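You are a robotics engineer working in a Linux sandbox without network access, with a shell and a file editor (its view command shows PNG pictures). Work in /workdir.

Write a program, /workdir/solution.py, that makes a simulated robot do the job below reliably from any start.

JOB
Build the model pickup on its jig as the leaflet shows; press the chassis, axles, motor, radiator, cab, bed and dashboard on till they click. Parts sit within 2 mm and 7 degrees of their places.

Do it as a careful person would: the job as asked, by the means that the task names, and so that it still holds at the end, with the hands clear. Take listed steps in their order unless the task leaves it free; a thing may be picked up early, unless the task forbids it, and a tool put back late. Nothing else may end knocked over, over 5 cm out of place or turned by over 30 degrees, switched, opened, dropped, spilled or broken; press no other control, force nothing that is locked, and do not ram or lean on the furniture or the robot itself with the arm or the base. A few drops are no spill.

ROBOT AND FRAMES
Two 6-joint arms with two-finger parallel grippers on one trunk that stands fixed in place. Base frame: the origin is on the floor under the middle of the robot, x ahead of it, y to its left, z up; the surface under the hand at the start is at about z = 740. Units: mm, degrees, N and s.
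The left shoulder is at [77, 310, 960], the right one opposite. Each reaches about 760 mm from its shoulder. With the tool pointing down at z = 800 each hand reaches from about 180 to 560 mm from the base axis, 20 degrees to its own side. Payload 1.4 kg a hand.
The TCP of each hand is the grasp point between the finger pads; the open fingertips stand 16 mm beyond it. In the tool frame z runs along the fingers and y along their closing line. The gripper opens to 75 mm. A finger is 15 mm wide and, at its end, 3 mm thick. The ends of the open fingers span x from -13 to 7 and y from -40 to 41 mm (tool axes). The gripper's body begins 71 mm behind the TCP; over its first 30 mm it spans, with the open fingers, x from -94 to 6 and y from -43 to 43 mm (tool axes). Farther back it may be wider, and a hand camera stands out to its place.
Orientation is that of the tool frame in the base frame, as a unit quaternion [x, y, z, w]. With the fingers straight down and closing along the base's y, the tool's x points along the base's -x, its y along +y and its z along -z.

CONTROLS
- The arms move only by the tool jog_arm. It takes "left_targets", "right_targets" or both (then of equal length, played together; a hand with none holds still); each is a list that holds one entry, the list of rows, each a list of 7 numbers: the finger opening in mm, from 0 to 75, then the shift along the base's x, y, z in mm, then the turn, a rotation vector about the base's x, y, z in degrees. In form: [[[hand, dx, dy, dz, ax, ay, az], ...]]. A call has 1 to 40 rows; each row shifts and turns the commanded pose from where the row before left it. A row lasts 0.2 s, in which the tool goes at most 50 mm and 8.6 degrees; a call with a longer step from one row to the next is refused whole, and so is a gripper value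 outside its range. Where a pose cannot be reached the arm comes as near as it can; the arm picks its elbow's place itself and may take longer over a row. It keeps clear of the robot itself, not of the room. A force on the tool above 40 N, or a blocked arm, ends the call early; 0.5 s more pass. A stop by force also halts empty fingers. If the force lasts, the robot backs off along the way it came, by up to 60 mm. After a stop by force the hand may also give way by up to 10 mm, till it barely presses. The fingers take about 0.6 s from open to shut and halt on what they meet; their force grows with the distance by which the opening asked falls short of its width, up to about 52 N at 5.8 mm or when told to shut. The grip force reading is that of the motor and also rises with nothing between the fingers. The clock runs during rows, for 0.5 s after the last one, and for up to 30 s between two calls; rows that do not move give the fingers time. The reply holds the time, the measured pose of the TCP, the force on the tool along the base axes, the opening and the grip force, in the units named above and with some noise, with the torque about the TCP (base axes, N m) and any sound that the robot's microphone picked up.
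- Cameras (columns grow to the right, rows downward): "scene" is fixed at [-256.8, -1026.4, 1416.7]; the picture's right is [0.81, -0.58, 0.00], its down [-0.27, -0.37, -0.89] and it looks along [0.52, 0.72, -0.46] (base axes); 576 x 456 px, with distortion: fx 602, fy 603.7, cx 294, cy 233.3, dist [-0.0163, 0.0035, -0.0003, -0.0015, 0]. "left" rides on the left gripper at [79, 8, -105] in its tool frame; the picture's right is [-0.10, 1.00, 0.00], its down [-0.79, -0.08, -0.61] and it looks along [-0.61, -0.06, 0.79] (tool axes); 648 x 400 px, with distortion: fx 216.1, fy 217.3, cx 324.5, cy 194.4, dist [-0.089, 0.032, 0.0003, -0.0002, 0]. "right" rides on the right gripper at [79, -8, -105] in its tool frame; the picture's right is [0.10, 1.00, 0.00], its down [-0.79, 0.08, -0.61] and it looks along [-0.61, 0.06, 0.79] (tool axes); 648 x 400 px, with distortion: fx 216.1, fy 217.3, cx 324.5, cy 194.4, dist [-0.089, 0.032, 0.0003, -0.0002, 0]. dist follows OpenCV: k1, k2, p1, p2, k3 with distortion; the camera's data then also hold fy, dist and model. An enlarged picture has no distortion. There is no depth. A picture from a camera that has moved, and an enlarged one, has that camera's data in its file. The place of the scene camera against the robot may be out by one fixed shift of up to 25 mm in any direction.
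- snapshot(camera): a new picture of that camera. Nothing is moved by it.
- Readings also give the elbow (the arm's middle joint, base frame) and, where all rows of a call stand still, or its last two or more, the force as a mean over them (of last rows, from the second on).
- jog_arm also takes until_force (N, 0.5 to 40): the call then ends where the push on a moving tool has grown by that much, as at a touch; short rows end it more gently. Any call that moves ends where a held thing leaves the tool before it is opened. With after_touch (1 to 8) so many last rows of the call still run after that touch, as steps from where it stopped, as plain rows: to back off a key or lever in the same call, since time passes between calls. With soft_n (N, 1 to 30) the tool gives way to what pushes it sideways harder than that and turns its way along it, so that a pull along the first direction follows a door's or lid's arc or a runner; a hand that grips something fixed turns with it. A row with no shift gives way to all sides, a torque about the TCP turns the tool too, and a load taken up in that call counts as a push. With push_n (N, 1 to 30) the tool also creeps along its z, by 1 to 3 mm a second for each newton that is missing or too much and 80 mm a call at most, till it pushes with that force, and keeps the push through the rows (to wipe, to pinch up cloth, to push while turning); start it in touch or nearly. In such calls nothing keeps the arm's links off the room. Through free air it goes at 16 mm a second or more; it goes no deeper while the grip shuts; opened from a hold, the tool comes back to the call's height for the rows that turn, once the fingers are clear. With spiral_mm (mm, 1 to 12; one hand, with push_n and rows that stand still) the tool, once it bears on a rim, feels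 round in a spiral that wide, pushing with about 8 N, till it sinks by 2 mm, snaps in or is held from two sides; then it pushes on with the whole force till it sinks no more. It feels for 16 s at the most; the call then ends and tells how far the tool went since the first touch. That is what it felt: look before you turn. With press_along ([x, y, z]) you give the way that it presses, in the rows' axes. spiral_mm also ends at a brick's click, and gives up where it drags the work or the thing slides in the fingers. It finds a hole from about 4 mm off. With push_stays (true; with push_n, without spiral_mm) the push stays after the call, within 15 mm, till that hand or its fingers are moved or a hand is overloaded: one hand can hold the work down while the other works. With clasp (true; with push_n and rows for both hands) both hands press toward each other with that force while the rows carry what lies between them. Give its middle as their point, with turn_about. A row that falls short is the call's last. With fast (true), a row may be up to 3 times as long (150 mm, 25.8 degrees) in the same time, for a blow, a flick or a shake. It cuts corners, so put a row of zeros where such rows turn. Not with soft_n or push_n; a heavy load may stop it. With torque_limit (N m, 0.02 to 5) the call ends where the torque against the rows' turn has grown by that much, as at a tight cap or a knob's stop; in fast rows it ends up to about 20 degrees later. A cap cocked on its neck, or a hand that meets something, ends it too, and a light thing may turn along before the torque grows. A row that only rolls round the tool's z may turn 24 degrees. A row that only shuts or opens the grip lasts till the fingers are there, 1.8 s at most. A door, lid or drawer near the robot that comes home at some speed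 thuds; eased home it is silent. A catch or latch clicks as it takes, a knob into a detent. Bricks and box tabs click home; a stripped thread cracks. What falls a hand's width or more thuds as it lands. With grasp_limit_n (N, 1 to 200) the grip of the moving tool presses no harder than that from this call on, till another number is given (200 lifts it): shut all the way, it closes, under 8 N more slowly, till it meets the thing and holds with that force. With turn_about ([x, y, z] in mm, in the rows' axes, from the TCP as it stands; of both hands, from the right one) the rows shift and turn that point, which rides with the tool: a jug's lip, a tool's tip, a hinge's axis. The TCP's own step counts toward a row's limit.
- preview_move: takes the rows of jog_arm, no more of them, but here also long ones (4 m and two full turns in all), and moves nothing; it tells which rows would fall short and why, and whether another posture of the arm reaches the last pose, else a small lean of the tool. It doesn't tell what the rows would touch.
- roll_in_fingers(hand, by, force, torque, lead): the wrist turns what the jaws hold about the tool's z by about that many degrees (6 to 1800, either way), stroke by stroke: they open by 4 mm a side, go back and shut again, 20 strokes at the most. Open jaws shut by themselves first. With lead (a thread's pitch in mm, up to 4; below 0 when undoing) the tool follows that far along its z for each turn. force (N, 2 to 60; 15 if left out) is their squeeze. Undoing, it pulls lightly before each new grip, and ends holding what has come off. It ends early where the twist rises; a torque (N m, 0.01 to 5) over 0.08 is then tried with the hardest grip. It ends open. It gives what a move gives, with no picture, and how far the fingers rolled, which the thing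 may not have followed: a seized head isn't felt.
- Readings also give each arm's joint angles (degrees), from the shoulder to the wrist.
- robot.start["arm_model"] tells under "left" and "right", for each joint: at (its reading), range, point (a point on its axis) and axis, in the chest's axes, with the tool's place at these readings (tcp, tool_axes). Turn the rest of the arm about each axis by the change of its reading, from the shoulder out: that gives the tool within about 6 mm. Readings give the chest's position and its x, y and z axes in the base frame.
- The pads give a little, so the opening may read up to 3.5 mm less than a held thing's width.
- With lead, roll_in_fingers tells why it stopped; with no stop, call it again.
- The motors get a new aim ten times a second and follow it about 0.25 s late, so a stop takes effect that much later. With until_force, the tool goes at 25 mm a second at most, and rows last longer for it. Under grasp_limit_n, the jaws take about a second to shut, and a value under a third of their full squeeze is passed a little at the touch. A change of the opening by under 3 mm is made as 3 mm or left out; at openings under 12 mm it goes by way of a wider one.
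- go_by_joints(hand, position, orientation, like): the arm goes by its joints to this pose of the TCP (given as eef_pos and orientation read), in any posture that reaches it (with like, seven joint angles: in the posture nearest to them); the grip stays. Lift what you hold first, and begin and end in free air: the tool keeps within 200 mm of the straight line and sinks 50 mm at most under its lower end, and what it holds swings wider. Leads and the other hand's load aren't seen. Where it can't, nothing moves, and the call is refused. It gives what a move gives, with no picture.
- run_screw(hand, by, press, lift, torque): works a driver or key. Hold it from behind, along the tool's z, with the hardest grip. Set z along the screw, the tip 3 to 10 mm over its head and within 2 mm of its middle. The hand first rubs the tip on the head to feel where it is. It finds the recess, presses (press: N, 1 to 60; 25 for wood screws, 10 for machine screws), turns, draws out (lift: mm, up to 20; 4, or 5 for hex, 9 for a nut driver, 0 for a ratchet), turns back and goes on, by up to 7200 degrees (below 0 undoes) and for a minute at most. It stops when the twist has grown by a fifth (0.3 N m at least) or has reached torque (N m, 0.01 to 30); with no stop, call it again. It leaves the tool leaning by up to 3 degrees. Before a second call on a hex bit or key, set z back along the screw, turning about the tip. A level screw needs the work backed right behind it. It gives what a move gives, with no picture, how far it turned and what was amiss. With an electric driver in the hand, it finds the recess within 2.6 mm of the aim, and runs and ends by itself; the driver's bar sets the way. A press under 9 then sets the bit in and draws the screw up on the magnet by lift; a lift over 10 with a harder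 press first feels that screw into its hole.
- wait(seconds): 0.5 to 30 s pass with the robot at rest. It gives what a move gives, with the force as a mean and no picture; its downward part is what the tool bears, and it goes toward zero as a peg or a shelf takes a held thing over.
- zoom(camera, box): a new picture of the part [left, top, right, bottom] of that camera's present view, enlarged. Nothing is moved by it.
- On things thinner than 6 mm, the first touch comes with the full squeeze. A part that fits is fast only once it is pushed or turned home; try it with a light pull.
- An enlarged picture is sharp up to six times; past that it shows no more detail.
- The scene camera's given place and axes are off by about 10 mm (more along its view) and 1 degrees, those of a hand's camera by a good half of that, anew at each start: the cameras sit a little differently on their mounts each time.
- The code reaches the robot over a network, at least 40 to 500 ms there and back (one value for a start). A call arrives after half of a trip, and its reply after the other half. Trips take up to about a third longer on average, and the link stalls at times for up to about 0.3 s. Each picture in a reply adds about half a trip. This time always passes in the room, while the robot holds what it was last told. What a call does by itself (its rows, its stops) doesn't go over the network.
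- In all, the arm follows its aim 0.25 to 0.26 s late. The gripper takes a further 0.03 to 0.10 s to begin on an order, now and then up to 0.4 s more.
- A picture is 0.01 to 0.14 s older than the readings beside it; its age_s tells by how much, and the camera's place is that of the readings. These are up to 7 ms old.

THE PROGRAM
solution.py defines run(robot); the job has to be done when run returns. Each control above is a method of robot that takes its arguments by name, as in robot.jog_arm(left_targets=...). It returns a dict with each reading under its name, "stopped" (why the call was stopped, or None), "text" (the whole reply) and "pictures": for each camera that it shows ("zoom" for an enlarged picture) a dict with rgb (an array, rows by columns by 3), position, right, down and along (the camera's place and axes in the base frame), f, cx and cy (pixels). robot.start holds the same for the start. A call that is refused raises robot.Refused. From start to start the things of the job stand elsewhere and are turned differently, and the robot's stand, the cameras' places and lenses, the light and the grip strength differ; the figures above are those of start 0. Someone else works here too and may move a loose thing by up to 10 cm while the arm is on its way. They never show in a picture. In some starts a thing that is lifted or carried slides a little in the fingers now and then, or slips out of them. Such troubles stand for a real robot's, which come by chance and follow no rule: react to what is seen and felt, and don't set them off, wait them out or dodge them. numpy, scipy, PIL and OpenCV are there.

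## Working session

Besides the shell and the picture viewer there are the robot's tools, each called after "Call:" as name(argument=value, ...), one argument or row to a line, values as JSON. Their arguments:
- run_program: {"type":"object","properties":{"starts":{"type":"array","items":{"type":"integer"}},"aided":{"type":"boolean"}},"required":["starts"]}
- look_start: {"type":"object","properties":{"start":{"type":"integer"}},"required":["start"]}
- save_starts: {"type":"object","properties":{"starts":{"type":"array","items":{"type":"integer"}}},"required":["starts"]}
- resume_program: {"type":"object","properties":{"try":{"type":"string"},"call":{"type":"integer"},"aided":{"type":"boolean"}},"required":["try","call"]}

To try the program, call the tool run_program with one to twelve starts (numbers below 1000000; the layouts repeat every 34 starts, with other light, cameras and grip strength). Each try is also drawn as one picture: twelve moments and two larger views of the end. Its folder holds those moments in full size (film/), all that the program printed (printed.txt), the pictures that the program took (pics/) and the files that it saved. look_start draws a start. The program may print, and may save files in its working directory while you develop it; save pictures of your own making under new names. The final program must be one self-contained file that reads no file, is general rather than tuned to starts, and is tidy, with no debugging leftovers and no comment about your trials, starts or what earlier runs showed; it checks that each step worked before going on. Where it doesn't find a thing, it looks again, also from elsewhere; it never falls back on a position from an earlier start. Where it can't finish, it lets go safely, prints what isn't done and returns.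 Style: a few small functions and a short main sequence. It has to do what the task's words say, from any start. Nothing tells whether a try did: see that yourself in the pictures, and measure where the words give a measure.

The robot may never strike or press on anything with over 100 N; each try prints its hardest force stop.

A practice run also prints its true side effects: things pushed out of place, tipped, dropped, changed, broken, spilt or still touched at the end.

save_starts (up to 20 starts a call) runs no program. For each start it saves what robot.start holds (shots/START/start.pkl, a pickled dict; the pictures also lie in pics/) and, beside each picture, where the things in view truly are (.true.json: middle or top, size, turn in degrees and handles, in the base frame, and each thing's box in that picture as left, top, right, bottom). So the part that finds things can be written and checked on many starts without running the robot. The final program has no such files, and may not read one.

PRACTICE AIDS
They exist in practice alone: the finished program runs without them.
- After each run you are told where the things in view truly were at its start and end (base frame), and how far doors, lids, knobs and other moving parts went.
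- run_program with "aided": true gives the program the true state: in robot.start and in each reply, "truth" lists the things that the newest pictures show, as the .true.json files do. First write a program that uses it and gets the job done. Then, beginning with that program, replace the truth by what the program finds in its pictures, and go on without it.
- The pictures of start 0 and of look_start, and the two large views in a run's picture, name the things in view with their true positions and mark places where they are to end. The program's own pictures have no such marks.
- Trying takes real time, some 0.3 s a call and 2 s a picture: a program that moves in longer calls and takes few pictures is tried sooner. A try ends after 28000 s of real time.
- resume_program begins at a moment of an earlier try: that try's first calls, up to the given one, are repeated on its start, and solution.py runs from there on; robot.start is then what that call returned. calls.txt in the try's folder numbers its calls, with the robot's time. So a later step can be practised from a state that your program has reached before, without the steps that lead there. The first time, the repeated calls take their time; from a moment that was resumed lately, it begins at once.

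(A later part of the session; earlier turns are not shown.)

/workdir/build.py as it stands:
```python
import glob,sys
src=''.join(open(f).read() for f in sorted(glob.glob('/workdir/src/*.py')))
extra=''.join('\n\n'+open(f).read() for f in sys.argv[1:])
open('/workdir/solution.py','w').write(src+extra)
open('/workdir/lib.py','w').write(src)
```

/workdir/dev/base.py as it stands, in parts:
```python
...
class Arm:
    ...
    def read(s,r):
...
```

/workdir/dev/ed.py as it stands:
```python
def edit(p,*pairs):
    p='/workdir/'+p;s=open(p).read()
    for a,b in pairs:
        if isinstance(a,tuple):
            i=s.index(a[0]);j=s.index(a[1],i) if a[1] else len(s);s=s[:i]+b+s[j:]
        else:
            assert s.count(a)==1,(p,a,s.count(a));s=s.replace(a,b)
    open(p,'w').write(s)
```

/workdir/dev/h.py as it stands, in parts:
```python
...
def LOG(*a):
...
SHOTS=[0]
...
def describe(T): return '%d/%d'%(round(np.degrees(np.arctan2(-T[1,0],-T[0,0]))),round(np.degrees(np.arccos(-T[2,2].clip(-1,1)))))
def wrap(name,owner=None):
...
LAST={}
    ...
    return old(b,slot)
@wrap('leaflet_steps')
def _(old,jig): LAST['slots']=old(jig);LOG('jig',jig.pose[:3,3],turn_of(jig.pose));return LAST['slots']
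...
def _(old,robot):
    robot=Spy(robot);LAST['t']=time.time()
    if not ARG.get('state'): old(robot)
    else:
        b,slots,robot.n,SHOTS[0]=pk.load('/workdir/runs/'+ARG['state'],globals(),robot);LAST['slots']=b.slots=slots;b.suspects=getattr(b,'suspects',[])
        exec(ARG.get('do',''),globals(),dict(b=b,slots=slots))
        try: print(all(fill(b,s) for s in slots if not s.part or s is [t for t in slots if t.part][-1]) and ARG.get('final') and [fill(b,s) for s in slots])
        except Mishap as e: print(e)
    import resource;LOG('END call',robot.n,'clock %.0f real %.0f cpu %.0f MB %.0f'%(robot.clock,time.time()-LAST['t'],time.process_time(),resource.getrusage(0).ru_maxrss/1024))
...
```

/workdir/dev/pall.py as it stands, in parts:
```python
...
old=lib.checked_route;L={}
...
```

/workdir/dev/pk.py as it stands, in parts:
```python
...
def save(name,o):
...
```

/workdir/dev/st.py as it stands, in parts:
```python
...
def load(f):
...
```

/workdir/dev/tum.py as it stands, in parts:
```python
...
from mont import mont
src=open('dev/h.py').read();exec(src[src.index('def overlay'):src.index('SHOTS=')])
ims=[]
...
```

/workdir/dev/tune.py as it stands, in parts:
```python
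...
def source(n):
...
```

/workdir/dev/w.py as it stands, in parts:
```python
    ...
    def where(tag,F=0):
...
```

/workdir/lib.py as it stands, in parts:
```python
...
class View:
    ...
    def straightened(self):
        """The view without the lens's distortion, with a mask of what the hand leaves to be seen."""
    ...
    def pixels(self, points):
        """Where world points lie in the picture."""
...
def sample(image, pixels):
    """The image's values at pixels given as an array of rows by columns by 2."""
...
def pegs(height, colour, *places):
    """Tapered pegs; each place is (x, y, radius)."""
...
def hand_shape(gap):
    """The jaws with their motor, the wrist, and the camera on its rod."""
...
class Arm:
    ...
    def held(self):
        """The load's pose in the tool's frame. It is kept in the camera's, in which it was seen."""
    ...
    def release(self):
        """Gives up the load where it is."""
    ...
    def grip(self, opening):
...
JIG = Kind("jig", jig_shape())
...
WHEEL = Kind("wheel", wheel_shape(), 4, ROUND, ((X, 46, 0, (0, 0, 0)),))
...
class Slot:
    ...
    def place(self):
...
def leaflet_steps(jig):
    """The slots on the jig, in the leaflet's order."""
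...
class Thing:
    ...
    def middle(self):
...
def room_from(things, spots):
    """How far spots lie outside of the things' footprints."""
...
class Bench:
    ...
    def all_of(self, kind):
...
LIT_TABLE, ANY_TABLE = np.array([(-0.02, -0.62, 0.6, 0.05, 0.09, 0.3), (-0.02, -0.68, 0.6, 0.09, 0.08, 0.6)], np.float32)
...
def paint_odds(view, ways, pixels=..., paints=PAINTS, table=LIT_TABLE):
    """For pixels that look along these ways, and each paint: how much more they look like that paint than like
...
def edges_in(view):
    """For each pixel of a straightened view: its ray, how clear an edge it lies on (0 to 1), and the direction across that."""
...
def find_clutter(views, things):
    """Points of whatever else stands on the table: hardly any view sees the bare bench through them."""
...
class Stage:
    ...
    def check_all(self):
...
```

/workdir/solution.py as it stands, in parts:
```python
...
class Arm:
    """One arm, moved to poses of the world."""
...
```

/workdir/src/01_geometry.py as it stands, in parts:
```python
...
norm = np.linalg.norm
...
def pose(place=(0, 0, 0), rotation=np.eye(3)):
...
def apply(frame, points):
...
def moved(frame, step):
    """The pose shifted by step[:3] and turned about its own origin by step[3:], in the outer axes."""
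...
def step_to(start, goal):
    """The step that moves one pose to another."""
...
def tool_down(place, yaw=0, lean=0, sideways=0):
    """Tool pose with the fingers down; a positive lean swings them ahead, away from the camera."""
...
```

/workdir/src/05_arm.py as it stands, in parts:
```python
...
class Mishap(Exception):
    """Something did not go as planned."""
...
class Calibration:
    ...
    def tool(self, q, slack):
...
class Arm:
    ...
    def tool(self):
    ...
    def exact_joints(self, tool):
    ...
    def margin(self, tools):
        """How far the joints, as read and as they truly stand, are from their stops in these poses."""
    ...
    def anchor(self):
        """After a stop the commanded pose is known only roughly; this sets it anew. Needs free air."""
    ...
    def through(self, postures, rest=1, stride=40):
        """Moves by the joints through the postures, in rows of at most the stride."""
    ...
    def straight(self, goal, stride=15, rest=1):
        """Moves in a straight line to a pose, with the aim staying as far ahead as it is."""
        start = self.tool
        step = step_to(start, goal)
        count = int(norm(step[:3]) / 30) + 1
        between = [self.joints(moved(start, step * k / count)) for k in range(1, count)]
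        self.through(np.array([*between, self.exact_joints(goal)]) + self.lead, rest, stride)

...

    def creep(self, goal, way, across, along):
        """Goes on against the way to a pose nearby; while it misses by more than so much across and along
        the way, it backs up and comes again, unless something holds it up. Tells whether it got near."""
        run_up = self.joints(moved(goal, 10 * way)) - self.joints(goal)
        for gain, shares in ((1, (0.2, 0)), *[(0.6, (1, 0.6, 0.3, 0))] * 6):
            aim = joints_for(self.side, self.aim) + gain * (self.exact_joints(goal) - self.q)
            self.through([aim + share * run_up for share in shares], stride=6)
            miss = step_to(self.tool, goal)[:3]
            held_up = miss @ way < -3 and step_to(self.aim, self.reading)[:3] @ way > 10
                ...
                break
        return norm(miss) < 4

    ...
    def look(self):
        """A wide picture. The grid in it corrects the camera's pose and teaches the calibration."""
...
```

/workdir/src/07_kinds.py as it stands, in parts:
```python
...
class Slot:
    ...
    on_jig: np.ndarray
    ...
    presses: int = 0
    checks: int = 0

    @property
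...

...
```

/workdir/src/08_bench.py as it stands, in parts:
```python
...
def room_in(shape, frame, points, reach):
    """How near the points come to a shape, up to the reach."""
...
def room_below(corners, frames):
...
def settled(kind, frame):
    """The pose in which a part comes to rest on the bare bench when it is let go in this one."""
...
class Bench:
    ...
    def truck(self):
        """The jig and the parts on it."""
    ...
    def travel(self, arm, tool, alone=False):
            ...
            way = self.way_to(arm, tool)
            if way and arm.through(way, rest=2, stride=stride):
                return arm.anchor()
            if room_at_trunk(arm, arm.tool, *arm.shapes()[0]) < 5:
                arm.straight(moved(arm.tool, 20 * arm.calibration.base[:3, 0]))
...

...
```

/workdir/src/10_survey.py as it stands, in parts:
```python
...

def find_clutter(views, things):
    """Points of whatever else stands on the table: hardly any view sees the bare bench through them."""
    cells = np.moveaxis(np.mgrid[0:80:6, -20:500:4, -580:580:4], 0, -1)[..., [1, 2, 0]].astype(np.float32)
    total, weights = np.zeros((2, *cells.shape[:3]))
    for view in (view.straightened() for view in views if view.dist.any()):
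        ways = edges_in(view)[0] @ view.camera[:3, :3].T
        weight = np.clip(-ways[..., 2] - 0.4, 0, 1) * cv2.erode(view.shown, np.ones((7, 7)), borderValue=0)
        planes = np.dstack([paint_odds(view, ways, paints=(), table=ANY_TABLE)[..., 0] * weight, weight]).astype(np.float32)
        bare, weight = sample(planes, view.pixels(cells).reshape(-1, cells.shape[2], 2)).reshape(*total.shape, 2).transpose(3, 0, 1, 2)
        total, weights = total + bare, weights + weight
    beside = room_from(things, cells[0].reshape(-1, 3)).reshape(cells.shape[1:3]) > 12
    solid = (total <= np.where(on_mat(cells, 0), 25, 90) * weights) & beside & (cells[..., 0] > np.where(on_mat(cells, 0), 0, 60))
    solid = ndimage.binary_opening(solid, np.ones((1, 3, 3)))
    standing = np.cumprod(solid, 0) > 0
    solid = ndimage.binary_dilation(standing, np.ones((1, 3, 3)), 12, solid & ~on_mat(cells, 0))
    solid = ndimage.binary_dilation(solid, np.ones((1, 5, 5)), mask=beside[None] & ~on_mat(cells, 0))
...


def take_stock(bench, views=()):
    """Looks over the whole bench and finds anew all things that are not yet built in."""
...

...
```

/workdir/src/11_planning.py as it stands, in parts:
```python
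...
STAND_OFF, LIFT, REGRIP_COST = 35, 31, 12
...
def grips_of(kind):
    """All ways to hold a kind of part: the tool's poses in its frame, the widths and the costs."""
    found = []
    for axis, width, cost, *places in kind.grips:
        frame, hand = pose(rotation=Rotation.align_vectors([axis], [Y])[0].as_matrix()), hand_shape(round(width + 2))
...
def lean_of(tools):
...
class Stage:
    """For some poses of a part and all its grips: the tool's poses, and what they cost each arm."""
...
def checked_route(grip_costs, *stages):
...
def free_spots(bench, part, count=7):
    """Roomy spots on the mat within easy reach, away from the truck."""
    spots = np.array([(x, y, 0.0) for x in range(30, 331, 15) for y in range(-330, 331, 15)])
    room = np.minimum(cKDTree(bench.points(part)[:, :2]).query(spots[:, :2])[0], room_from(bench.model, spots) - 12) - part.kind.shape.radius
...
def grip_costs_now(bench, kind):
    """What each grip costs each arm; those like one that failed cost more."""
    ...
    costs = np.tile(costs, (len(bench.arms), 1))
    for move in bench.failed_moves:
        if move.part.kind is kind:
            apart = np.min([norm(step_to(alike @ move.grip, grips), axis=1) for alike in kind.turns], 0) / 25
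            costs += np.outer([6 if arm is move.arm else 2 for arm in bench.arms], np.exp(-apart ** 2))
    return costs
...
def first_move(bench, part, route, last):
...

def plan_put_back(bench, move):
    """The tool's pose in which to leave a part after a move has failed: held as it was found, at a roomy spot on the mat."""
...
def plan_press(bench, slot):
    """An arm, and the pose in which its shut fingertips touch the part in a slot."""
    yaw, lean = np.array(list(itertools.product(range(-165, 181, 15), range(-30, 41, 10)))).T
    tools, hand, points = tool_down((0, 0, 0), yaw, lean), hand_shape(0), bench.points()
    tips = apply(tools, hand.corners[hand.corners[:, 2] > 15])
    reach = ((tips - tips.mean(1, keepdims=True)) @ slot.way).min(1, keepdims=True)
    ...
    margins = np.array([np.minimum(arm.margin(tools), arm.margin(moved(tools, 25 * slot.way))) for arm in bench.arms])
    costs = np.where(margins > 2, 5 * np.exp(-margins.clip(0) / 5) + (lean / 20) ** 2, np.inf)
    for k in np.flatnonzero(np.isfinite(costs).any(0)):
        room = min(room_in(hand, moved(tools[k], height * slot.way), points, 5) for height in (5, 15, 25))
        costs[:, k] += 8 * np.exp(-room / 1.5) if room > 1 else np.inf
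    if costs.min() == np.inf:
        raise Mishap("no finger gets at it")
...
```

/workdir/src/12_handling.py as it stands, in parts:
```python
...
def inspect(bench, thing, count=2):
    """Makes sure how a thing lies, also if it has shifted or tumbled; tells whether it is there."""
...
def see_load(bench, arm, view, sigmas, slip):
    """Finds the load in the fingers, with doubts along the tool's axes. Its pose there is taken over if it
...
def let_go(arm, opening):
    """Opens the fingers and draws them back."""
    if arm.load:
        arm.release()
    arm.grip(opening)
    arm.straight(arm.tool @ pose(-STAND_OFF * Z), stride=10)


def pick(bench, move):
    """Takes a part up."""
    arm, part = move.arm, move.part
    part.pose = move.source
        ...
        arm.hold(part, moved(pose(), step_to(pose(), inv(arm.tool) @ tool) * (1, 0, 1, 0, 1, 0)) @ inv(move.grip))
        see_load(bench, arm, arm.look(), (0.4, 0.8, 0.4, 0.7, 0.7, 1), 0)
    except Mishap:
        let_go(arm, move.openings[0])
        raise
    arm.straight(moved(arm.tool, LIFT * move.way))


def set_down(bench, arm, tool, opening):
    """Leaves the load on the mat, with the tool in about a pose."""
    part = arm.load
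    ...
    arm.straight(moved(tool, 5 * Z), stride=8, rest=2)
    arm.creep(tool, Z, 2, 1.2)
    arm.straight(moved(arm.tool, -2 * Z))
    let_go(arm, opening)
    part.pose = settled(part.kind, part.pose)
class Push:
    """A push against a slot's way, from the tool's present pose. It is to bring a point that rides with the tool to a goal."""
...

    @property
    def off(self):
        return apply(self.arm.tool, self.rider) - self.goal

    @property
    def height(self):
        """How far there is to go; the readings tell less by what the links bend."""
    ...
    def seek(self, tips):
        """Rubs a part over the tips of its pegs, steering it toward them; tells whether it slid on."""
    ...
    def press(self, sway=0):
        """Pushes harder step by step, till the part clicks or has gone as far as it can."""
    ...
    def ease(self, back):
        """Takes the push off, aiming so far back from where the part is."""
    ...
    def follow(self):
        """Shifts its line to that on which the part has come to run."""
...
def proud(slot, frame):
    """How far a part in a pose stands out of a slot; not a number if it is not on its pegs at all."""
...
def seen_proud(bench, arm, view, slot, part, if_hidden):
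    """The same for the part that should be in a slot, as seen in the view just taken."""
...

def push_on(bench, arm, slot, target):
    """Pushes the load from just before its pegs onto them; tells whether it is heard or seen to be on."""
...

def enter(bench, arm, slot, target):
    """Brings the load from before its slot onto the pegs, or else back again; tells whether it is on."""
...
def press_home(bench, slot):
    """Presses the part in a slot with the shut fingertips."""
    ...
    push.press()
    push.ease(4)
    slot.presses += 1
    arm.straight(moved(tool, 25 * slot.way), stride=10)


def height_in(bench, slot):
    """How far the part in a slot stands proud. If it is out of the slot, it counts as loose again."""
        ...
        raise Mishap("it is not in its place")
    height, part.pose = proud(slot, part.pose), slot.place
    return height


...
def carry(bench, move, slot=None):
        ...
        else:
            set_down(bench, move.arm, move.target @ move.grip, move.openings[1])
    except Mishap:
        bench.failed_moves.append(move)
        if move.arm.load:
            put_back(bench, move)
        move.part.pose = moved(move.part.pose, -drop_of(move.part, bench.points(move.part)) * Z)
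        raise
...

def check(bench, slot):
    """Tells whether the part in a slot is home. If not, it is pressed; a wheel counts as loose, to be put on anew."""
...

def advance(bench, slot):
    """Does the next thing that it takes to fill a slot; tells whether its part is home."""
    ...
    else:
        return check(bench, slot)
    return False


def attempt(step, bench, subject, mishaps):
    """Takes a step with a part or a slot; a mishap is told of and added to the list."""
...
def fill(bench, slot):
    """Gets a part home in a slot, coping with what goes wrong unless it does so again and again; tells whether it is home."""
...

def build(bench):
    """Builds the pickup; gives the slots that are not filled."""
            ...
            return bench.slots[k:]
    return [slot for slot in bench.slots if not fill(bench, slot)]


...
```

```bash
cd /workdir && export OMP_NUM_THREADS=1 OPENBLAS_NUM_THREADS=1; tar czf backup/$(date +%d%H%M).tgz src dev/*.py; python - <<'E'
import sys;sys.path.insert(0,'dev')
from ed import edit
edit('src/10_survey.py',("np.ones((1, 3, 3)), 12, solid","np.ones((1, 3, 3)), 8, solid"))
edit('src/05_arm.py',
('''        """Moves in a straight line to a pose, with the aim staying as far ahead as it is."""
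''','''        """Moves in a straight line to a pose. The aim stays as far ahead as it is, unless the hand is held up."""
'''),
("self.exact_joints(goal)]) + self.lead, rest, stride)","self.exact_joints(goal)]) + self.lead * (not self.held_up), rest, stride)"),
('''    def creep(self, goal''','''    @property
    def held_up(self):
        """Whether the hand lags farther behind its aim than friction makes it."""
        return norm(step_to(self.aim, self.reading)[:3]) > 16

    def creep(self, goal'''))
edit('src/08_bench.py',
('''            if way and arm.through(way, rest=2, stride=stride):
                return arm.anchor()
''','''            arrived = way and arm.through(way, rest=2, stride=stride)
            if arm.held_up:
                arm.straight(moved(arm.tool, 40 * Z))
                raise Mishap("the hand has met something")
            if arrived:
                return arm.anchor()
'''))
edit('src/07_kinds.py',("    checks: int = 0\n",""))
edit('src/11_planning.py',
('''    """Roomy spots on the mat within easy reach, away from the truck."""
''','''    """Roomy spots on the mat within easy reach, away from the truck and from where a move has failed."""
'''),
('''    found = []
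    while len(found) < 3''','''    for move in bench.failed_moves:
        worth -= 100 * (not move.last) * (norm(spots - move.target[:3, 3], axis=1) < 60)
    found = []
    while len(found) < 3'''),
(("    yaw, lean = np.array(list(itertools.product(range(-165, 181, 15), range(-30, 41, 10)))).T","    tips = apply(tools, hand.corners"),
'''    angles = itertools.product(range(-165, 181, 15), range(-30, 41, 10), [0] if slot.from_above else range(-30, 31, 15))
    tools, hand, points = tool_down((0, 0, 0), *np.array(list(angles)).T), hand_shape(0), bench.points()
'''),
(("    costs = np.where(margins > 2, 5 * np.exp(-margins.clip(0) / 5) + (lean / 20) ** 2","    if costs.min() == np.inf:"),
'''    costs = np.where(margins > 2, 5 * np.exp(-margins.clip(0) / 5) + (lean_of(tools) / 20) ** 2, np.inf)
    for k in np.flatnonzero(np.isfinite(costs).any(0)):
        frames = moved(tools[k], np.outer((5, 15, 25), slot.way))
        room = min(*(room_in(hand, frame, points, 5) for frame in frames), *room_below(hand.outline, frames))
        costs[:, k] += 8 * np.exp(-room / 1.5) if room > 1 else np.inf
'''))
edit('src/12_handling.py',
('''        see_load(bench, arm, arm.look(), (0.4, 0.8, 0.4, 0.7, 0.7, 1), 0)
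    except Mishap:
        let_go(arm, move.openings[0])
        raise
    arm.straight(moved(arm.tool, LIFT * move.way))
''','''        see_load(bench, arm, arm.look(), (0.4, 0.8, 0.4, 0.7, 0.7, 1), 0)
        arm.straight(moved(arm.tool, LIFT * move.way))
        if arm.held_up:
            arm.straight(arm.tool)
            raise Mishap("it does not come free")
    except Mishap:
        let_go(arm, move.openings[0])
        raise
'''),
('''    arm.creep(tool, Z, 2, 1.2)
    arm.straight(moved(arm.tool, -2 * Z))
''','''    if not arm.creep(tool, Z, 2, 1.2) and arm.tool[2, 3] > tool[2, 3] + 8:
        arm.straight(moved(arm.tool, LIFT * Z))
        raise Mishap("something is in the way of setting it down")
    arm.straight(moved(arm.tool, -2 * Z))
'''),
('''            set_down(bench, move.arm, move.target @ move.grip, move.openings[1])
    except Mishap:
''','''            set_down(bench, move.arm, move.target @ move.grip, move.openings[1])
            ups = (settled(move.part.kind, move.target) @ move.part.kind.turns)[:, 2, :3]
            if not inspect(bench, move.part) or (ups @ move.part.pose[2, :3]).max() < 0.9:
                raise Mishap("it has not stayed as it was set down")
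    except Mishap:
'''),
(("def check(bench, slot):","def advance("),'''def is_home(bench, slot):
    """Whether the part in a slot is home. One that should click counts as home without that only after three presses."""
    part = slot.part
    part.pose = slot.place
    part.built_in = slot.clicked or height_in(bench, slot) < min(1.3 + 0.3 * slot.presses, 2) and slot.presses >= 3 * slot.clicks
    return part.built_in


'''),
('''    else:
        return check(bench, slot)
    return False
''','''    elif is_home(bench, slot):
        return True
    elif slot.presses < 4:
        press_home(bench, slot)
    else:
        slot.part, slot.presses = None, 0
    return False
'''),
('''    return [slot for slot in bench.slots if not fill(bench, slot)]
''','''    return review(bench)
'''),
('''def build(bench):''','''def review(bench):
    """Looks at all the parts again and mends what has come loose, till nothing has; gives the slots that are amiss."""
    for rounds_left in (3, 2, 1, 0):
        amiss = [slot for slot in bench.slots if not (slot.part and attempt(is_home, bench, slot, []))]
        if not amiss or not rounds_left or not all(fill(bench, slot) for slot in amiss):
            return amiss


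def build(bench):'''))
edit('dev/h.py',("[fill(b,s) for s in slots])","[s.kind.name for s in review(b)])"),
("@wrap('leaflet_steps')","""@wrap('review')
def _(old,b): LOG('REVIEW call',b.arms[0].robot.n);pk.save('review.pkl',(b,LAST['slots'],b.arms[0].robot.n,SHOTS[0]));r=old(b);LOG('REVIEWED',[s.kind.name for s in r]);return r
@wrap('is_home')
def _(old,b,slot): LAST['slot']=slot;r=old(b,slot);r or LOG('  not home',slot.kind.name);return r
@wrap('plan_press')
def _(old,b,slot):
    t=time.time();a,T=old(b,slot);LOG('  PRESS',slot.kind.name,a.name,describe(T),T[:3,2],'%.0fs'%(time.time()-t));return a,T
@wrap('leaflet_steps')"""))
E
python build.py dev/h.py; cat dev/pall.py; cat > dev/wp.py <<'E'
"""offline: fingertip press of each wheel of the finished truck"""
import sys,glob;sys.path.insert(0,'/workdir/dev')
from pw import *
for r in sys.argv[1:]:
    b,slots,_,_=pk.load(sorted(glob.glob('/workdir/runs/%s/s[0-9]*.pkl'%r))[-1],vars(lib));b.slots=slots;out=[]
    for s in slots[3:7]:
        t=time.time()
        try:
            a,T=plan_press(b,s);P=b.points();h=hand_shape(0)
            out.append('%s %s z%s m%.0f r%.1f %.0fs'%(a.name[0],describe(T),T[:3,2],a.margin(T),room_in(h,moved(T,5*s.way),P,9),time.time()-t))
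        except Mishap as e: out.append('NONE')
    print(r,b.arms[0].calibration.base[:2,3].round(),' | '.join(out))
E
python dev/wp.py 049_start47 049_start48 049_start85 046_start41 046_start53 044_start35 044_start36 044_start37 044_start39 044_start42 045_start45 045_start46
```

```text
"""plans for all kinds in all rests: pall.py RUN/sNNNN [kind..]"""
import sys,glob;sys.path[:0]=['/workdir','/workdir/dev']
from st import *
b,slots,*_=pk.load('runs/%s.pkl'%sys.argv[1],vars(lib));b.things=[t for t in b.things if t.kind not in PARTS];b.failed_moves=[];b.slots=slots
old=lib.checked_route;L={}
def cr(*a): L['r']=old(*a);return L['r']
lib.checked_route=cr
def d(T): return '%d'%round(np.degrees(np.arctan2(-T[2,0],-T[2,2])))+('s%d'%np.degrees(np.arcsin(T[2,1])) if abs(T[2,1])>.15 else '')
done=set()
for s in slots:
    k=s.kind
    if k not in done and (len(sys.argv)<3 or k.name in sys.argv[2:]):
        done.add(k);out=[];t=time.time()
        for rest,st in k.rests:
            p=Thing(k,spin(2,40,(60,-150,0))@rest);m=plan(b,p,s);c,R=L['r']
            out.append('%s st%d: '%(str(rest[2,:3].round(1)+0).replace(' ',''),st)+('NONE' if m is None else '%d '%c+','.join('w%d %s>%s'%(x[0].widths[x[3]],d(x[0].tools[x[1],x[3]]),d(y[0].tools[y[1],y[3]])) for x,y in zip(R[::2],R[1::2]))))
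        print(k.name,'%.0fs'%(time.time()-t),' | '.join(out),flush=True)
    b.things.append(Thing(k,s.place,1,True))
049_start47 [-270.  -10.] l -90/15 z[ 0.3 -0.  -1. ] m50 r4.7 7s | NONE | r 90/15 z[ 0.3  0.  -1. ] m49 r4.7 7s | NONE
049_start48 [-171.  -66.] l -90/15 z[ 0.3 -0.  -1. ] m48 r4.7 10s | l 0/0 z[ 0.  0. -1.] m29 r5.0 8s | l -90/15 z[ 0.3 -0.  -1. ] m44 r4.7 13s | r -60/10 z[-0.1  0.2 -1. ] m25 r3.1 12s
049_start85 [-166.   46.] l -90/15 z[ 0.3 -0.  -1. ] m56 r4.7 11s | l 60/10 z[-0.1 -0.2 -1. ] m27 r3.0 9s | r 90/15 z[ 0.3  0.  -1. ] m53 r4.7 13s | r 0/0 z[ 0.  0. -1.] m23 r5.0 10s
046_start41 [-316.   42.] l -90/15 z[ 0.3 -0.  -1. ] m41 r4.8 5s | NONE | r 90/15 z[ 0.3  0.  -1. ] m50 r4.8 6s | NONE
046_start53 [-220.   40.] l -90/15 z[ 0.3 -0.  -1. ] m53 r4.7 9s | l 75/10 z[-0.  -0.2 -1. ] m19 r2.5 7s | r 90/15 z[ 0.3  0.  -1. ] m59 r4.7 10s | r -75/10 z[-0.   0.2 -1. ] m26 r2.5 9s
044_start35 [-280.   41.] l -90/15 z[ 0.3 -0.  -1. ] m48 r4.7 8s | l 90/30 z[-0.  -0.5 -0.9] m13 r1.7 5s | r 90/15 z[ 0.3  0.  -1. ] m56 r4.7 9s | r -90/20 z[-0.   0.3 -0.9] m20 r1.8 6s
044_start36 [-322.  -14.] l -90/15 z[ 0.3 -0.  -1. ] m47 r4.7 5s | NONE | r 90/15 z[ 0.3  0.  -1. ] m44 r4.7 6s | NONE
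044_start37 [-272.   96.] l -90/15 z[ 0.3 -0.  -1. ] m39 r4.7 7s | NONE | r 90/15 z[ 0.3  0.  -1. ] m53 r4.6 8s | r -90/10 z[-0.   0.2 -1. ] m22 r1.9 6s
044_start39 [-279.   92.] l -90/15 z[ 0.3 -0.  -1. ] m41 r4.7 7s | NONE | r 90/15 z[ 0.3  0.  -1. ] m53 r4.7 8s | r -90/10 z[-0.   0.2 -1. ] m21 r1.7 6s
044_start42 [-272.   -9.] l -90/15 z[ 0.3 -0.  -1. ] m54 r4.7 7s | l 90/20 z[-0.  -0.3 -0.9] m17 r1.7 5s | r 90/15 z[ 0.3  0.  -1. ] m49 r4.7 8s | NONE
045_start45 [-229.  -12.] l -90/15 z[ 0.3 -0.  -1. ] m58 r4.8 9s | l 75/10 z[-0.  -0.2 -1. ] m25 r2.5 7s | r 90/15 z[ 0.3  0.  -1. ] m55 r4.8 11s | r -75/10 z[-0.   0.2 -1. ] m24 r2.5 9s
045_start46 [-219.   40.] l -90/15 z[ 0.3 -0.  -1. ] m51 r4.8 9s | l 0/18 z[ 0.2 -0.3 -1. ] m30 r1.8 6s | r 90/15 z[ 0.3  0.  -1. ] m59 r4.8 10s | r -75/10 z[-0.   0.2 -1. ] m27 r2.5 9s
```

```bash
cd /workdir && export OMP_NUM_THREADS=1 OPENBLAS_NUM_THREADS=1; python - <<'E'
import sys;sys.path.insert(0,'dev')
from ed import edit
edit('src/11_planning.py',
('''    angles = itertools.product(range(-165, 181, 15), range(-30, 41, 10), [0] if slot.from_above else range(-30, 31, 15))
    tools, hand, points = tool_down((0, 0, 0), *np.array(list(angles)).T), hand_shape(0), bench.points()
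''','''    yaw, lean = np.array(list(itertools.product(range(-165, 181, 15), range(-30, 41, 10)))).T
    tools, hand, points = tool_down((0, 0, 0), yaw, lean), hand_shape(0), bench.points()
'''),
("(lean_of(tools) / 20) ** 2","(lean / 20) ** 2"),
('''        frames = moved(tools[k], np.outer((5, 15, 25), slot.way))
        room = min(*(room_in(hand, frame, points, 5) for frame in frames), *room_below(hand.outline, frames))
''','''        room = min(room_in(hand, moved(tools[k], height * slot.way), points, 5) for height in (5, 15, 25))
'''),
('''def plan_put_back(''','''def plan_push_in(bench, slot):
    """A move that takes hold of the part in a slot, and leaves it there."""
    part, kind = slot.part, slot.kind
    stage = Stage(bench, kind, bench.points(part), part.pose @ kind.turns[:, None] @ grips_of(kind)[0], way=slot.way)
    cost, route = checked_route(grip_costs_now(bench, kind), stage, stage)
    if cost == np.inf:
        raise Mishap("the fingers find no way to take it")
    return first_move(bench, part, route, True)


def plan_put_back('''))
edit('src/12_handling.py',
('''def pick(bench, move):
    """Takes a part up."""
''','''def grasp(bench, move):
    """Shuts the fingers on a part."""
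'''),
('''        arm.straight(moved(arm.tool, LIFT * move.way))
        if arm.held_up:
            arm.straight(arm.tool)
            raise Mishap("it does not come free")
    except Mishap:
        let_go(arm, move.openings[0])
        raise
''','''    except Mishap:
        let_go(arm, move.openings[0])
        raise


def pick(bench, move):
    """Takes a part up."""
    grasp(bench, move)
    move.arm.straight(moved(move.arm.tool, LIFT * move.way))
    if move.arm.held_up:
        let_go(move.arm, move.openings[0])
        raise Mishap("it does not come free")
'''),
('''    if arm.load:
        arm.release()
    arm.grip(opening)
''','''    if arm.held_up:
        arm.straight(arm.tool)
    if arm.load:
        arm.release()
    arm.grip(opening)
'''),
(("def push_on(","def enter("),'''def push_home(bench, push):
    """Pushes the load down its pegs; tells whether it is heard or seen to be on them."""
    arm, slot = push.arm, push.slot
    for sway in (0, 3, 4):
        push.press(sway)
        push.ease(4 if slot.from_above else -3)
        height = 0 if slot.clicked else seen_proud(bench, arm, arm.look(), slot, arm.load, 0)
        if slot.clicks or not height > 1:
            break
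        push.follow()
    return np.isfinite(height)


def push_on(bench, arm, slot, target):
    """The same from just before its pegs."""
    push = Push(arm, slot, arm.held[:3, 3], target[:3, 3])
    if push.seek(slot.depth):
        return push_home(bench, push)
    push.ease(4 if slot.from_above else 1)
    return slot.clicked


'''),
('''    push.ease(4)
    slot.presses += 1
''','''    push.ease(4)
'''),
('''def height_in(''','''def push_in(bench, slot):
    """Takes hold of a wheel that stands proud, and pushes it along its axle."""
    move = plan_push_in(bench, slot)
    grasp(bench, move)
    push_home(bench, Push(move.arm, slot, move.arm.held[:3, 3], slot.place[:3, 3]))
    let_go(move.arm, move.openings[0])


def height_in('''),
('''    part = slot.part
    arm = min(bench.arms''','''    part = slot.part
    part.pose = slot.place
    arm = min(bench.arms'''),
('''    height, part.pose = proud(slot, part.pose), slot.place
    return height
''','''    return proud(slot, part.pose)
'''),
(('''    part = slot.part
    part.pose = slot.place
    part.built_in = slot.clicked or''',"def advance("),'''    height = 0 if slot.clicked else height_in(bench, slot)
    home = slot.clicked or height < min(1.3 + 0.3 * slot.presses, 2) and slot.presses >= 3 * slot.clicks
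    slot.part.pose, slot.part.built_in = moved(slot.place, (0 if home else height) * slot.way), home
    return home


'''),
('''        press_home(bench, slot)
    else:
        slot.part, slot.presses''','''        slot.presses += 1
        (press_home if slot.from_above else push_in)(bench, slot)
    else:
        slot.part, slot.presses'''))
edit('dev/h.py',("@wrap('leaflet_steps')","""@wrap('plan_push_in')
def _(old,b,slot):
    t=time.time();m=old(b,slot);LOG('  PUSH IN',m.arm.name,describe(m.source@m.grip),m.openings,'%.0fs'%(time.time()-t));return m
@wrap('leaflet_steps')"""))
s=open('dev/wp.py').read()
i=s.index("            a,T=plan_press");j=s.index("        except Mishap")
open('dev/wp.py','w').write(s[:i]+"            s.part.pose=moved(s.place,3*s.way);m=plan_push_in(b,s);s.part.pose=s.place;out.append('%s %s o%d m%.0f %.0fs'%(m.arm.name[0],describe(m.source@m.grip),m.openings[0]-m.width,m.arm.margin(m.source@m.grip),time.time()-t))\n"+s[j:])
E
python build.py dev/h.py; python dev/wp.py 049_start47 049_start48 049_start85 046_start41 046_start53 044_start35 044_start36 044_start37 044_start39 044_start42 045_start45 045_start46
```

```text
049_start47 [-270.  -10.] l -5/25 o14 m41 5s | l 5/25 o14 m33 7s | r 0/30 o14 m69 9s | r -7/46 o14 m36 18s
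049_start48 [-171.  -66.] l -5/25 o14 m57 8s | l 0/0 o14 m32 2s | r -5/25 o14 m54 24s | r 0/10 o14 m36 6s
049_start85 [-166.   46.] r -5/25 o14 m66 9s | l 0/10 o14 m40 4s | r -5/25 o14 m43 23s | r 0/0 o14 m27 4s
046_start41 [-316.   42.] r -5/25 o14 m31 3s | l 9/33 o14 m37 6s | r 0/30 o14 m71 6s | r -17/62 o14 m33 21s
046_start53 [-220.   40.] r -6/25 o14 m61 7s | l 2/18 o14 m43 3s | r 0/30 o14 m52 12s | r 0/10 o14 m38 3s
044_start35 [-280.   41.] r -6/25 o14 m48 5s | l 5/25 o14 m41 10s | r 0/30 o14 m64 9s | r -5/31 o14 m38 12s
044_start36 [-322.  -14.] l -6/25 o14 m37 3s | l -1/30 o14 m30 6s | r -1/30 o14 m60 6s | r -18/62 o14 m39 20s
044_start37 [-272.   96.] r -7/25 o14 m50 6s | l 9/36 o14 m39 6s | r -1/30 o14 m53 10s | r -4/18 o14 m29 6s
044_start39 [-279.   92.] r -5/25 o14 m62 5s | l 10/36 o14 m43 10s | r 0/30 o14 m58 8s | r -3/18 o14 m35 7s
044_start42 [-272.   -9.] l -5/25 o14 m45 4s | l 0/20 o14 m36 6s | r 0/30 o14 m70 10s | r -7/46 o14 m32 16s
045_start45 [-229.  -12.] l -5/25 o14 m49 6s | l 0/10 o14 m36 3s | r 0/30 o14 m56 12s | r -2/18 o14 m35 8s
045_start46 [-219.   40.] r -5/25 o14 m63 6s | l 3/18 o14 m37 3s | r 0/30 o14 m52 11s | r 0/10 o14 m38 3s
```

```bash
cd /workdir
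ls runs/049_start50/s146*.pkl; echo '{"bad":6,"state":"049_start50/s1465.pkl","final":true}' > dev/arg.json; python build.py dev/h.py; python -m py_compile solution.py
```

```text
runs/049_start50/s1462.pkl
runs/049_start50/s1465.pkl
```

Call:
resume_program(
  try="049_start50",
  call=1465,
)

```text
start 50: the program ran to its end; ended at 2928 s after 325 calls; force stops 0; side effects: none; picture: runs/050_start50/film.png
truly, at the start (base frame, mm): chrome truck bumper middle [212.0, 328.0, 754.0], turned -99.0 degrees; whitewall wheel middle [334.0, 311.0, 773.0], turned -90.0 degrees; whitewall wheel middle [380.0, 311.0, 773.0], turned -90.0 degrees; chrome truck bumper middle [207.0, 268.0, 754.0], turned 17.0 degrees; whitewall wheel middle [426.0, 311.0, 773.0], turned -90.0 degrees; whitewall wheel middle [472.0, 311.0, 773.0], turned -90.0 degrees; tan bucket seat middle [417.0, -193.0, 763.0], turned 95.0 degrees; tan bucket seat middle [444.0, -244.0, 763.0], turned 74.0 degrees; chrome windshield middle [222.0, -225.0, 761.0], turned 89.0 degrees; chrome roll bar middle [354.0, -335.0, 769.0], turned -107.0 degrees; white fuel tank middle [191.0, -288.0, 760.0], turned -46.0 degrees; black chassis middle [201.0, 35.0, 754.0], turned 83.0 degrees; gray axle middle [443.0, 185.0, 751.0], turned -90.0 degrees; gray axle middle [443.0, 237.0, 751.0], turned -90.0 degrees; yellow truck motor middle [332.0, 154.0, 765.0], turned 120.0 degrees; chrome radiator shell middle [466.0, 58.0, 753.0], turned -171.0 degrees
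truly, at the end (base frame, mm): chrome truck bumper middle [403.0, -108.0, 796.0], turned 90.0 degrees; whitewall wheel middle [361.0, -78.0, 793.0], turned -90.0 degrees; whitewall wheel middle [361.0, 108.0, 793.0], turned -90.0 degrees; chrome truck bumper middle [403.0, 129.0, 796.0], turned -90.0 degrees; whitewall wheel middle [445.0, 108.0, 793.0], turned -90.0 degrees; whitewall wheel middle [446.0, -78.0, 793.0], turned -90.0 degrees; tan bucket seat middle [389.0, -19.0, 815.0], turned -90.0 degrees; tan bucket seat middle [416.0, -19.0, 815.0], turned -91.0 degrees; chrome windshield middle [403.0, 21.0, 842.0], turned -90.0 degrees; chrome roll bar middle [403.0, -51.0, 828.0], turned -90.0 degrees; white fuel tank middle [403.0, -80.0, 818.0], turned -90.0 degrees; black chassis middle [403.0, 10.0, 786.0], turned -90.0 degrees; gray axle middle [403.0, 108.0, 793.0], turned -90.0 degrees; gray axle middle [403.0, -78.0, 793.0], turned -90.0 degrees; yellow truck motor middle [403.0, 57.0, 807.0], turned -90.0 degrees; chrome radiator shell middle [403.0, 91.0, 809.0], turned -89.0 degrees
[]
```

```bash
cd /workdir && grep -v "straight\|creep grasp\|see_truck\|likeliest" runs/050_start50/log.txt | cut -c1-200
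```

```text
STEP 18 bumper call 1465 clock 0 real 0
    fit 173 height_in q0.63 [-0.2  0.1 -0.4  0.4 -0.4 -0.2] 
REVIEW call 1468
  inspect 174 wheel True q0.73 [171.   98.7  47.4] up1.00 ASKEW [-2.5  0.5 -0.1  0.2 -0.1  0.8] 3 views 17s 
  not home wheel
    fit 176 height_in q0.75 [ 0.3  0.3 -0.3 -0.3 -0.6  0.2] 
  inspect 177 wheel True q0.80 [170.1 -87.7  47.2] up1.00 ASKEW [-3.5  0.  -0.2  1.   0.2 -0.8] 3 views 15s 
  not home wheel
    fit 179 height_in q0.83 [ 1.3 -0.3 -0.2 -0.1 -0.5 -0.2] 
  inspect 180 wheel True q0.77 [258.7 -87.7  47.1] up1.00 ASKEW [ 1.1  0.2 -0.3  1.9  0.2 -0.4] 3 views 8s 
  inspect 181 seat True q0.58 [201.9 -28.8  68.1] up1.00 ASKEW [-0.2  0.  -0.6 -0.1  0.4  0.1] 3 views 14s 
    fit 183 height_in q0.58 [-0.2  0.  -0.7 -0.4  0.6 -0.6] 
    fit 185 height_in q0.68 [-0.2  0.1  0.2  0.7 -0.5 -0.4] 
    fit 187 height_in q0.81 [-0.5  0.4  0.2  1.  -0.4 -0.3] 
    fit 189 height_in q0.72 [-0.3 -0.2 -0.3 -0.1  0.  -0.1] 
  inspect 190 bumper True q0.74 [215.3 119.2  49.9] up1.00 ASKEW [-0.1  0.2 -0.5 -0.  -0.3  0.3] 3 views 14s 
  inspect 191 bumper True q0.66 [ 215.2 -118.6   50.2] up1.00 ASKEW [ 0.3 -0.3 -0.1  0.3 -0.  -0. ] 3 views 13s 
STEP 3 wheel call 1594 clock 2585 real 102
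  inspect 192 wheel True q0.73 [171.   98.7  47.4] up1.00 ASKEW [-2.4  0.2 -0.  -1.6 -0.2  0.9] 3 views 15s 
  not home wheel
  PUSH IN right -5/25 (60, 60) 9s
    fit 193 grasp q0.83 [-0.2 -0.3  0.1 -0.   0.   0.8] 
    fit 194 see_load q0.83 [-0.1  0.4  0.1 -0.  -0.  -0. ] 
    push push_home 1629 F2:-1.0/-2(-0.3,0.6) F4:-1.6/11(-1.8,0.1) F0:-0.7/1(-0.5,0.5) eased -0.7
    fit 195 push_home q0.83 [-0.5 -0.   0.2  0.   0.6  1.2] 
    fit 197 height_in q0.83 [-0.6 -0.2  0.1  0.3 -0.1  0.9] 
STEP 5 wheel call 1636 clock 2660 real 149
  inspect 198 wheel True q0.79 [170.  -87.6  47.2] up1.00 ASKEW [-3.2 -0.1 -0.2  1.2  0.3 -0.9] 3 views 12s 
  not home wheel
  PUSH IN right -6/25 (60, 60) 20s
    fit 199 grasp q0.79 [-0.3 -0.   0.2 -0.   0.1  0.2] 
    fit 200 see_load q0.80 [ 0.7  0.4  0.1  0.1 -0.3 -0.6] 
    push push_home 1667 F2:0.1/4(-1.0,1.0) F4:-0.6/6(-1.6,0.7) F0:0.0/2(-0.7,0.3) eased 0.0
    fit 201 push_home q0.79 [-0.5  0.2  0.1  0.   0.7  0.1] 
    fit 203 height_in q0.78 [-0.8 -0.   0.4 -0.1  0.1  0.1] 
  inspect 204 wheel True q0.73 [173.3  98.7  47.5] up1.00 ASKEW [-0.6  0.2  0.   0.4 -0.1  0.7] 3 views 14s 
    fit 206 height_in q0.74 [-0.1  0.2 -0.3 -0.3 -0.2  0.2] 
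  inspect 207 wheel True q0.85 [172.8 -87.5  47.7] up1.00 ASKEW [-0.9 -0.1  0.3 -0.1  0.  -0.2] 3 views 15s 
    fit 209 height_in q0.90 [ 1.3  0.   0.1  0.   0.4 -0.1] 
  inspect 210 wheel True q0.77 [258.8 -87.7  47.2] up1.00 ASKEW [ 1.1 -0.1 -0.2 -4.2  0.1 -0.2] 3 views 11s 
  inspect 211 seat True q0.62 [201.8 -28.7  68.1] up1.00 ASKEW [-0.4 -0.3 -0.7 -0.2  0.1  0.3] 3 views 11s 
    fit 213 height_in q0.58 [-0.2 -0.1 -0.8 -0.3  0.7 -0.8] 
    fit 215 height_in q0.68 [-0.4  0.   0.2  0.6 -0.6 -0.4] 
    fit 217 height_in q0.81 [-0.5  0.4  0.2  1.1 -0.4 -0.3] 
    fit 219 height_in q0.73 [-0.3 -0.2 -0.2 -0.1 -0.  -0.1] 
  inspect 220 bumper True q0.75 [215.4 119.2  49.8] up1.00 ASKEW [-0.1  0.3 -0.5  0.2 -0.2  0.2] 3 views 15s 
  inspect 221 bumper True q0.68 [ 215.7 -118.4   50.2] up1.00 ASKEW [ 0.6 -0.1 -0.1  1.  -0.1  0.1] 3 views 13s 
REVIEWED []
END call 1790 clock 2926 real 304 cpu 81 MB 309
```

```bash
cd /workdir && export OMP_NUM_THREADS=1 OPENBLAS_NUM_THREADS=1; cat > dev/edge.py <<'E'
"""offline: can the parts near the side edges be taken, with and without the clutter?"""
import sys,glob;sys.path.insert(0,'/workdir/dev')
from pw import *
for r in sys.argv[1:]:
    views,b,_=pk.load('/workdir/runs/%s/stock001.pkl'%r,vars(lib));C=find_clutter(views,b.things);b.slots=leaflet_steps(b.all_of(JIG)[0]);out=[]
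    for p in b.things:
        if p.loose and p.kind is not WHEEL and len(C) and norm(C[:,:2]-p.middle[:2],axis=1).min()<110:
            c=[]
            for b.clutter in (C[:0],C):
                S=Stage(b,p.kind,b.points(p),p.pose@p.kind.turns[:,None]@grips_of(p.kind)[0]);S.check_all();ok=np.isfinite(S.costs).any((0,1));c.append('%d/%.1f'%(ok.sum(),(S.costs+grips_of(p.kind)[2]).min()))
            out.append('%s (%d,%d) %s'%(p.kind.name,*p.middle[:2],'>'.join(c)))
    print(r,' | '.join(out),flush=True)
E
(python dev/edge.py 049_start49 049_start77 049_start47 046_start41 049_start50 049_start85 049_start48 > /tmp/e1 &  python dev/edge.py 044_start36 044_start39 044_start35 044_start37 044_start42 045_start45 045_start46 046_start53 > /tmp/e2; wait); cat /tmp/e1 /tmp/e2
```

```text
049_start49 tank (343,-309) 166/0.6>94/0.6 | bumper (289,377) 62/1.3>5/11.2
049_start77 tank (152,-377) 136/0.6>92/0.8 | roll bar (80,-349) 254/0.9>250/0.9
049_start47 bed (178,-343) 178/0.4>162/0.5 | roll bar (320,-289) 143/2.0>143/2.0
046_start41 cab (333,-266) 13/2.3>13/2.3 | bed (225,-369) 116/0.9>70/2.3
049_start50 seat (256,-253) 208/0.6>202/0.6 | bed (325,-298) 170/0.4>118/0.5 | roll bar (165,-344) 371/0.8>323/0.8
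049_start85 windshield (299,-265) 119/2.0>119/2.0 | roll bar (232,-270) 393/1.3>393/1.3 | bumper (125,360) 75/1.3>58/1.3
049_start48 bed (317,-307) 174/0.4>128/0.5 | bumper (199,357) 68/1.4>40/1.7
044_start36 seat (357,-255) 5/4.2>5/4.2 | tank (315,-343) 58/2.5>0/inf | bumper (193,380) 47/1.0>38/1.3
044_start39 bed (150,-377) 181/0.5>174/0.5
044_start35 bed (312,-304) 63/0.9>47/1.4 | bumper (304,371) 56/2.0>0/inf
044_start37 tank (340,-307) 30/2.7>6/4.4 | roll bar (253,-327) 298/1.2>256/2.4
044_start42 tank (225,-339) 120/0.6>106/2.0 | roll bar (341,-302) 132/2.1>60/2.1
045_start45 bed (347,-303) 105/0.8>85/1.0
045_start46 tank (168,-375) 140/0.7>116/0.7
046_start53 bed (337,-291) 77/0.8>75/0.9
```

```bash
cd /workdir && export OMP_NUM_THREADS=1 OPENBLAS_NUM_THREADS=1; python - <<'E'
import sys;sys.path.insert(0,'dev')
from ed import edit
edit('src/10_survey.py',
(("def find_clutter(","def take_stock("),'''def find_clutter(views, things):
    """Points on whatever else stands on the table: no view sees the bare bench through it. It may overhang a little."""
    cells = np.moveaxis(np.mgrid[0:80:6, 0:500:4, -580:580:4], 0, -1)[..., [1, 2, 0]].astype(np.float32)
    solid = np.ones(cells.shape[:3], bool) & (room_from(things, cells[0].reshape(-1, 3)).reshape(cells.shape[1:3]) > 12)
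    for view in (view.straightened() for view in views if view.dist.any()):
        bare = paint_odds(view, edges_in(view)[0] @ view.camera[:3, :3].T, paints=(), table=ANY_TABLE)[..., 0] * view.shown
        bare = cv2.erode(bare.astype(np.uint8), np.ones((5, 5)), borderValue=0)
        solid &= sample(bare, view.pixels(cells).reshape(-1, cells.shape[2], 2)).reshape(solid.shape) < 190
    solid = ndimage.binary_opening(solid, np.ones((1, 3, 3)))
    solid = ndimage.binary_dilation(np.cumprod(solid, 0), np.ones((1, 3, 3)), 9, solid)
    return cells[solid & ~ndimage.binary_erosion(solid)].astype(float)


'''))
E
python build.py dev/h.py; python /tmp/a.py | grep -v lowest | sed 's/np.float64//g'; python dev/clut.py /tmp/m.png 049_start49 049_start77 049_start47 046_start41 049_start50 049_start85 044_start36 044_start39 044_start35 044_start37 044_start42 045_start45 045_start46 046_start53 | tr '\n' ';'
```

```text
049_start77/s0612.pkl 10962 -7.936590068764772 [ 304. -412.   78.] [-86.3  33.8 -59.5]
[(0, (284.0), (-376.0)), (24, (272.0), (-372.0)), (48, (272.0), (-372.0)), (60, (264.0), (-376.0)), (78, (260.0), (-384.0))]
049_start77/s0612.pkl 10962 -9.887107695993905 [ 304. -404.   78.] [-75.8  30.9 -60.8]
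[(0, (284.0), (-376.0)), (24, (272.0), (-372.0)), (48, (272.0), (-372.0)), (60, (264.0), (-376.0)), (78, (260.0), (-384.0))]
049_start49/s0770.pkl 10352 -0.603333354707047 [ 264. -408.   72.] [-22.   46.4 -63.1]
[(0, (280.0), (-376.0)), (24, (272.0), (-376.0)), (48, (284.0), (-376.0)), (60, (264.0), (-380.0)), (78, (260.0), (-388.0))]
049_start49/s0770.pkl 10352 -0.7729049917082307 [ 264. -408.   78.] [-19.4  46.2 -66.1]
[(0, (280.0), (-376.0)), (24, (272.0), (-376.0)), (48, (284.0), (-376.0)), (60, (264.0), (-380.0)), (78, (260.0), (-388.0))]
049_start49 2539 10352 3s;049_start77 1213 10962 2s;049_start47 2374 11718 3s;046_start41 4655 11361 3s;049_start50 6430 13726 2s;049_start85 9631 10692 3s;044_start36 8933 11372 2s;044_start39 5151 11434 3s;044_start35 10298 12426 2s;044_start37 4536 12028 3s;044_start42 6924 12420 3s;045_start45 9952 11390 3s;045_start46 4752 10828 3s;046_start53 7836 11079 2s;
```

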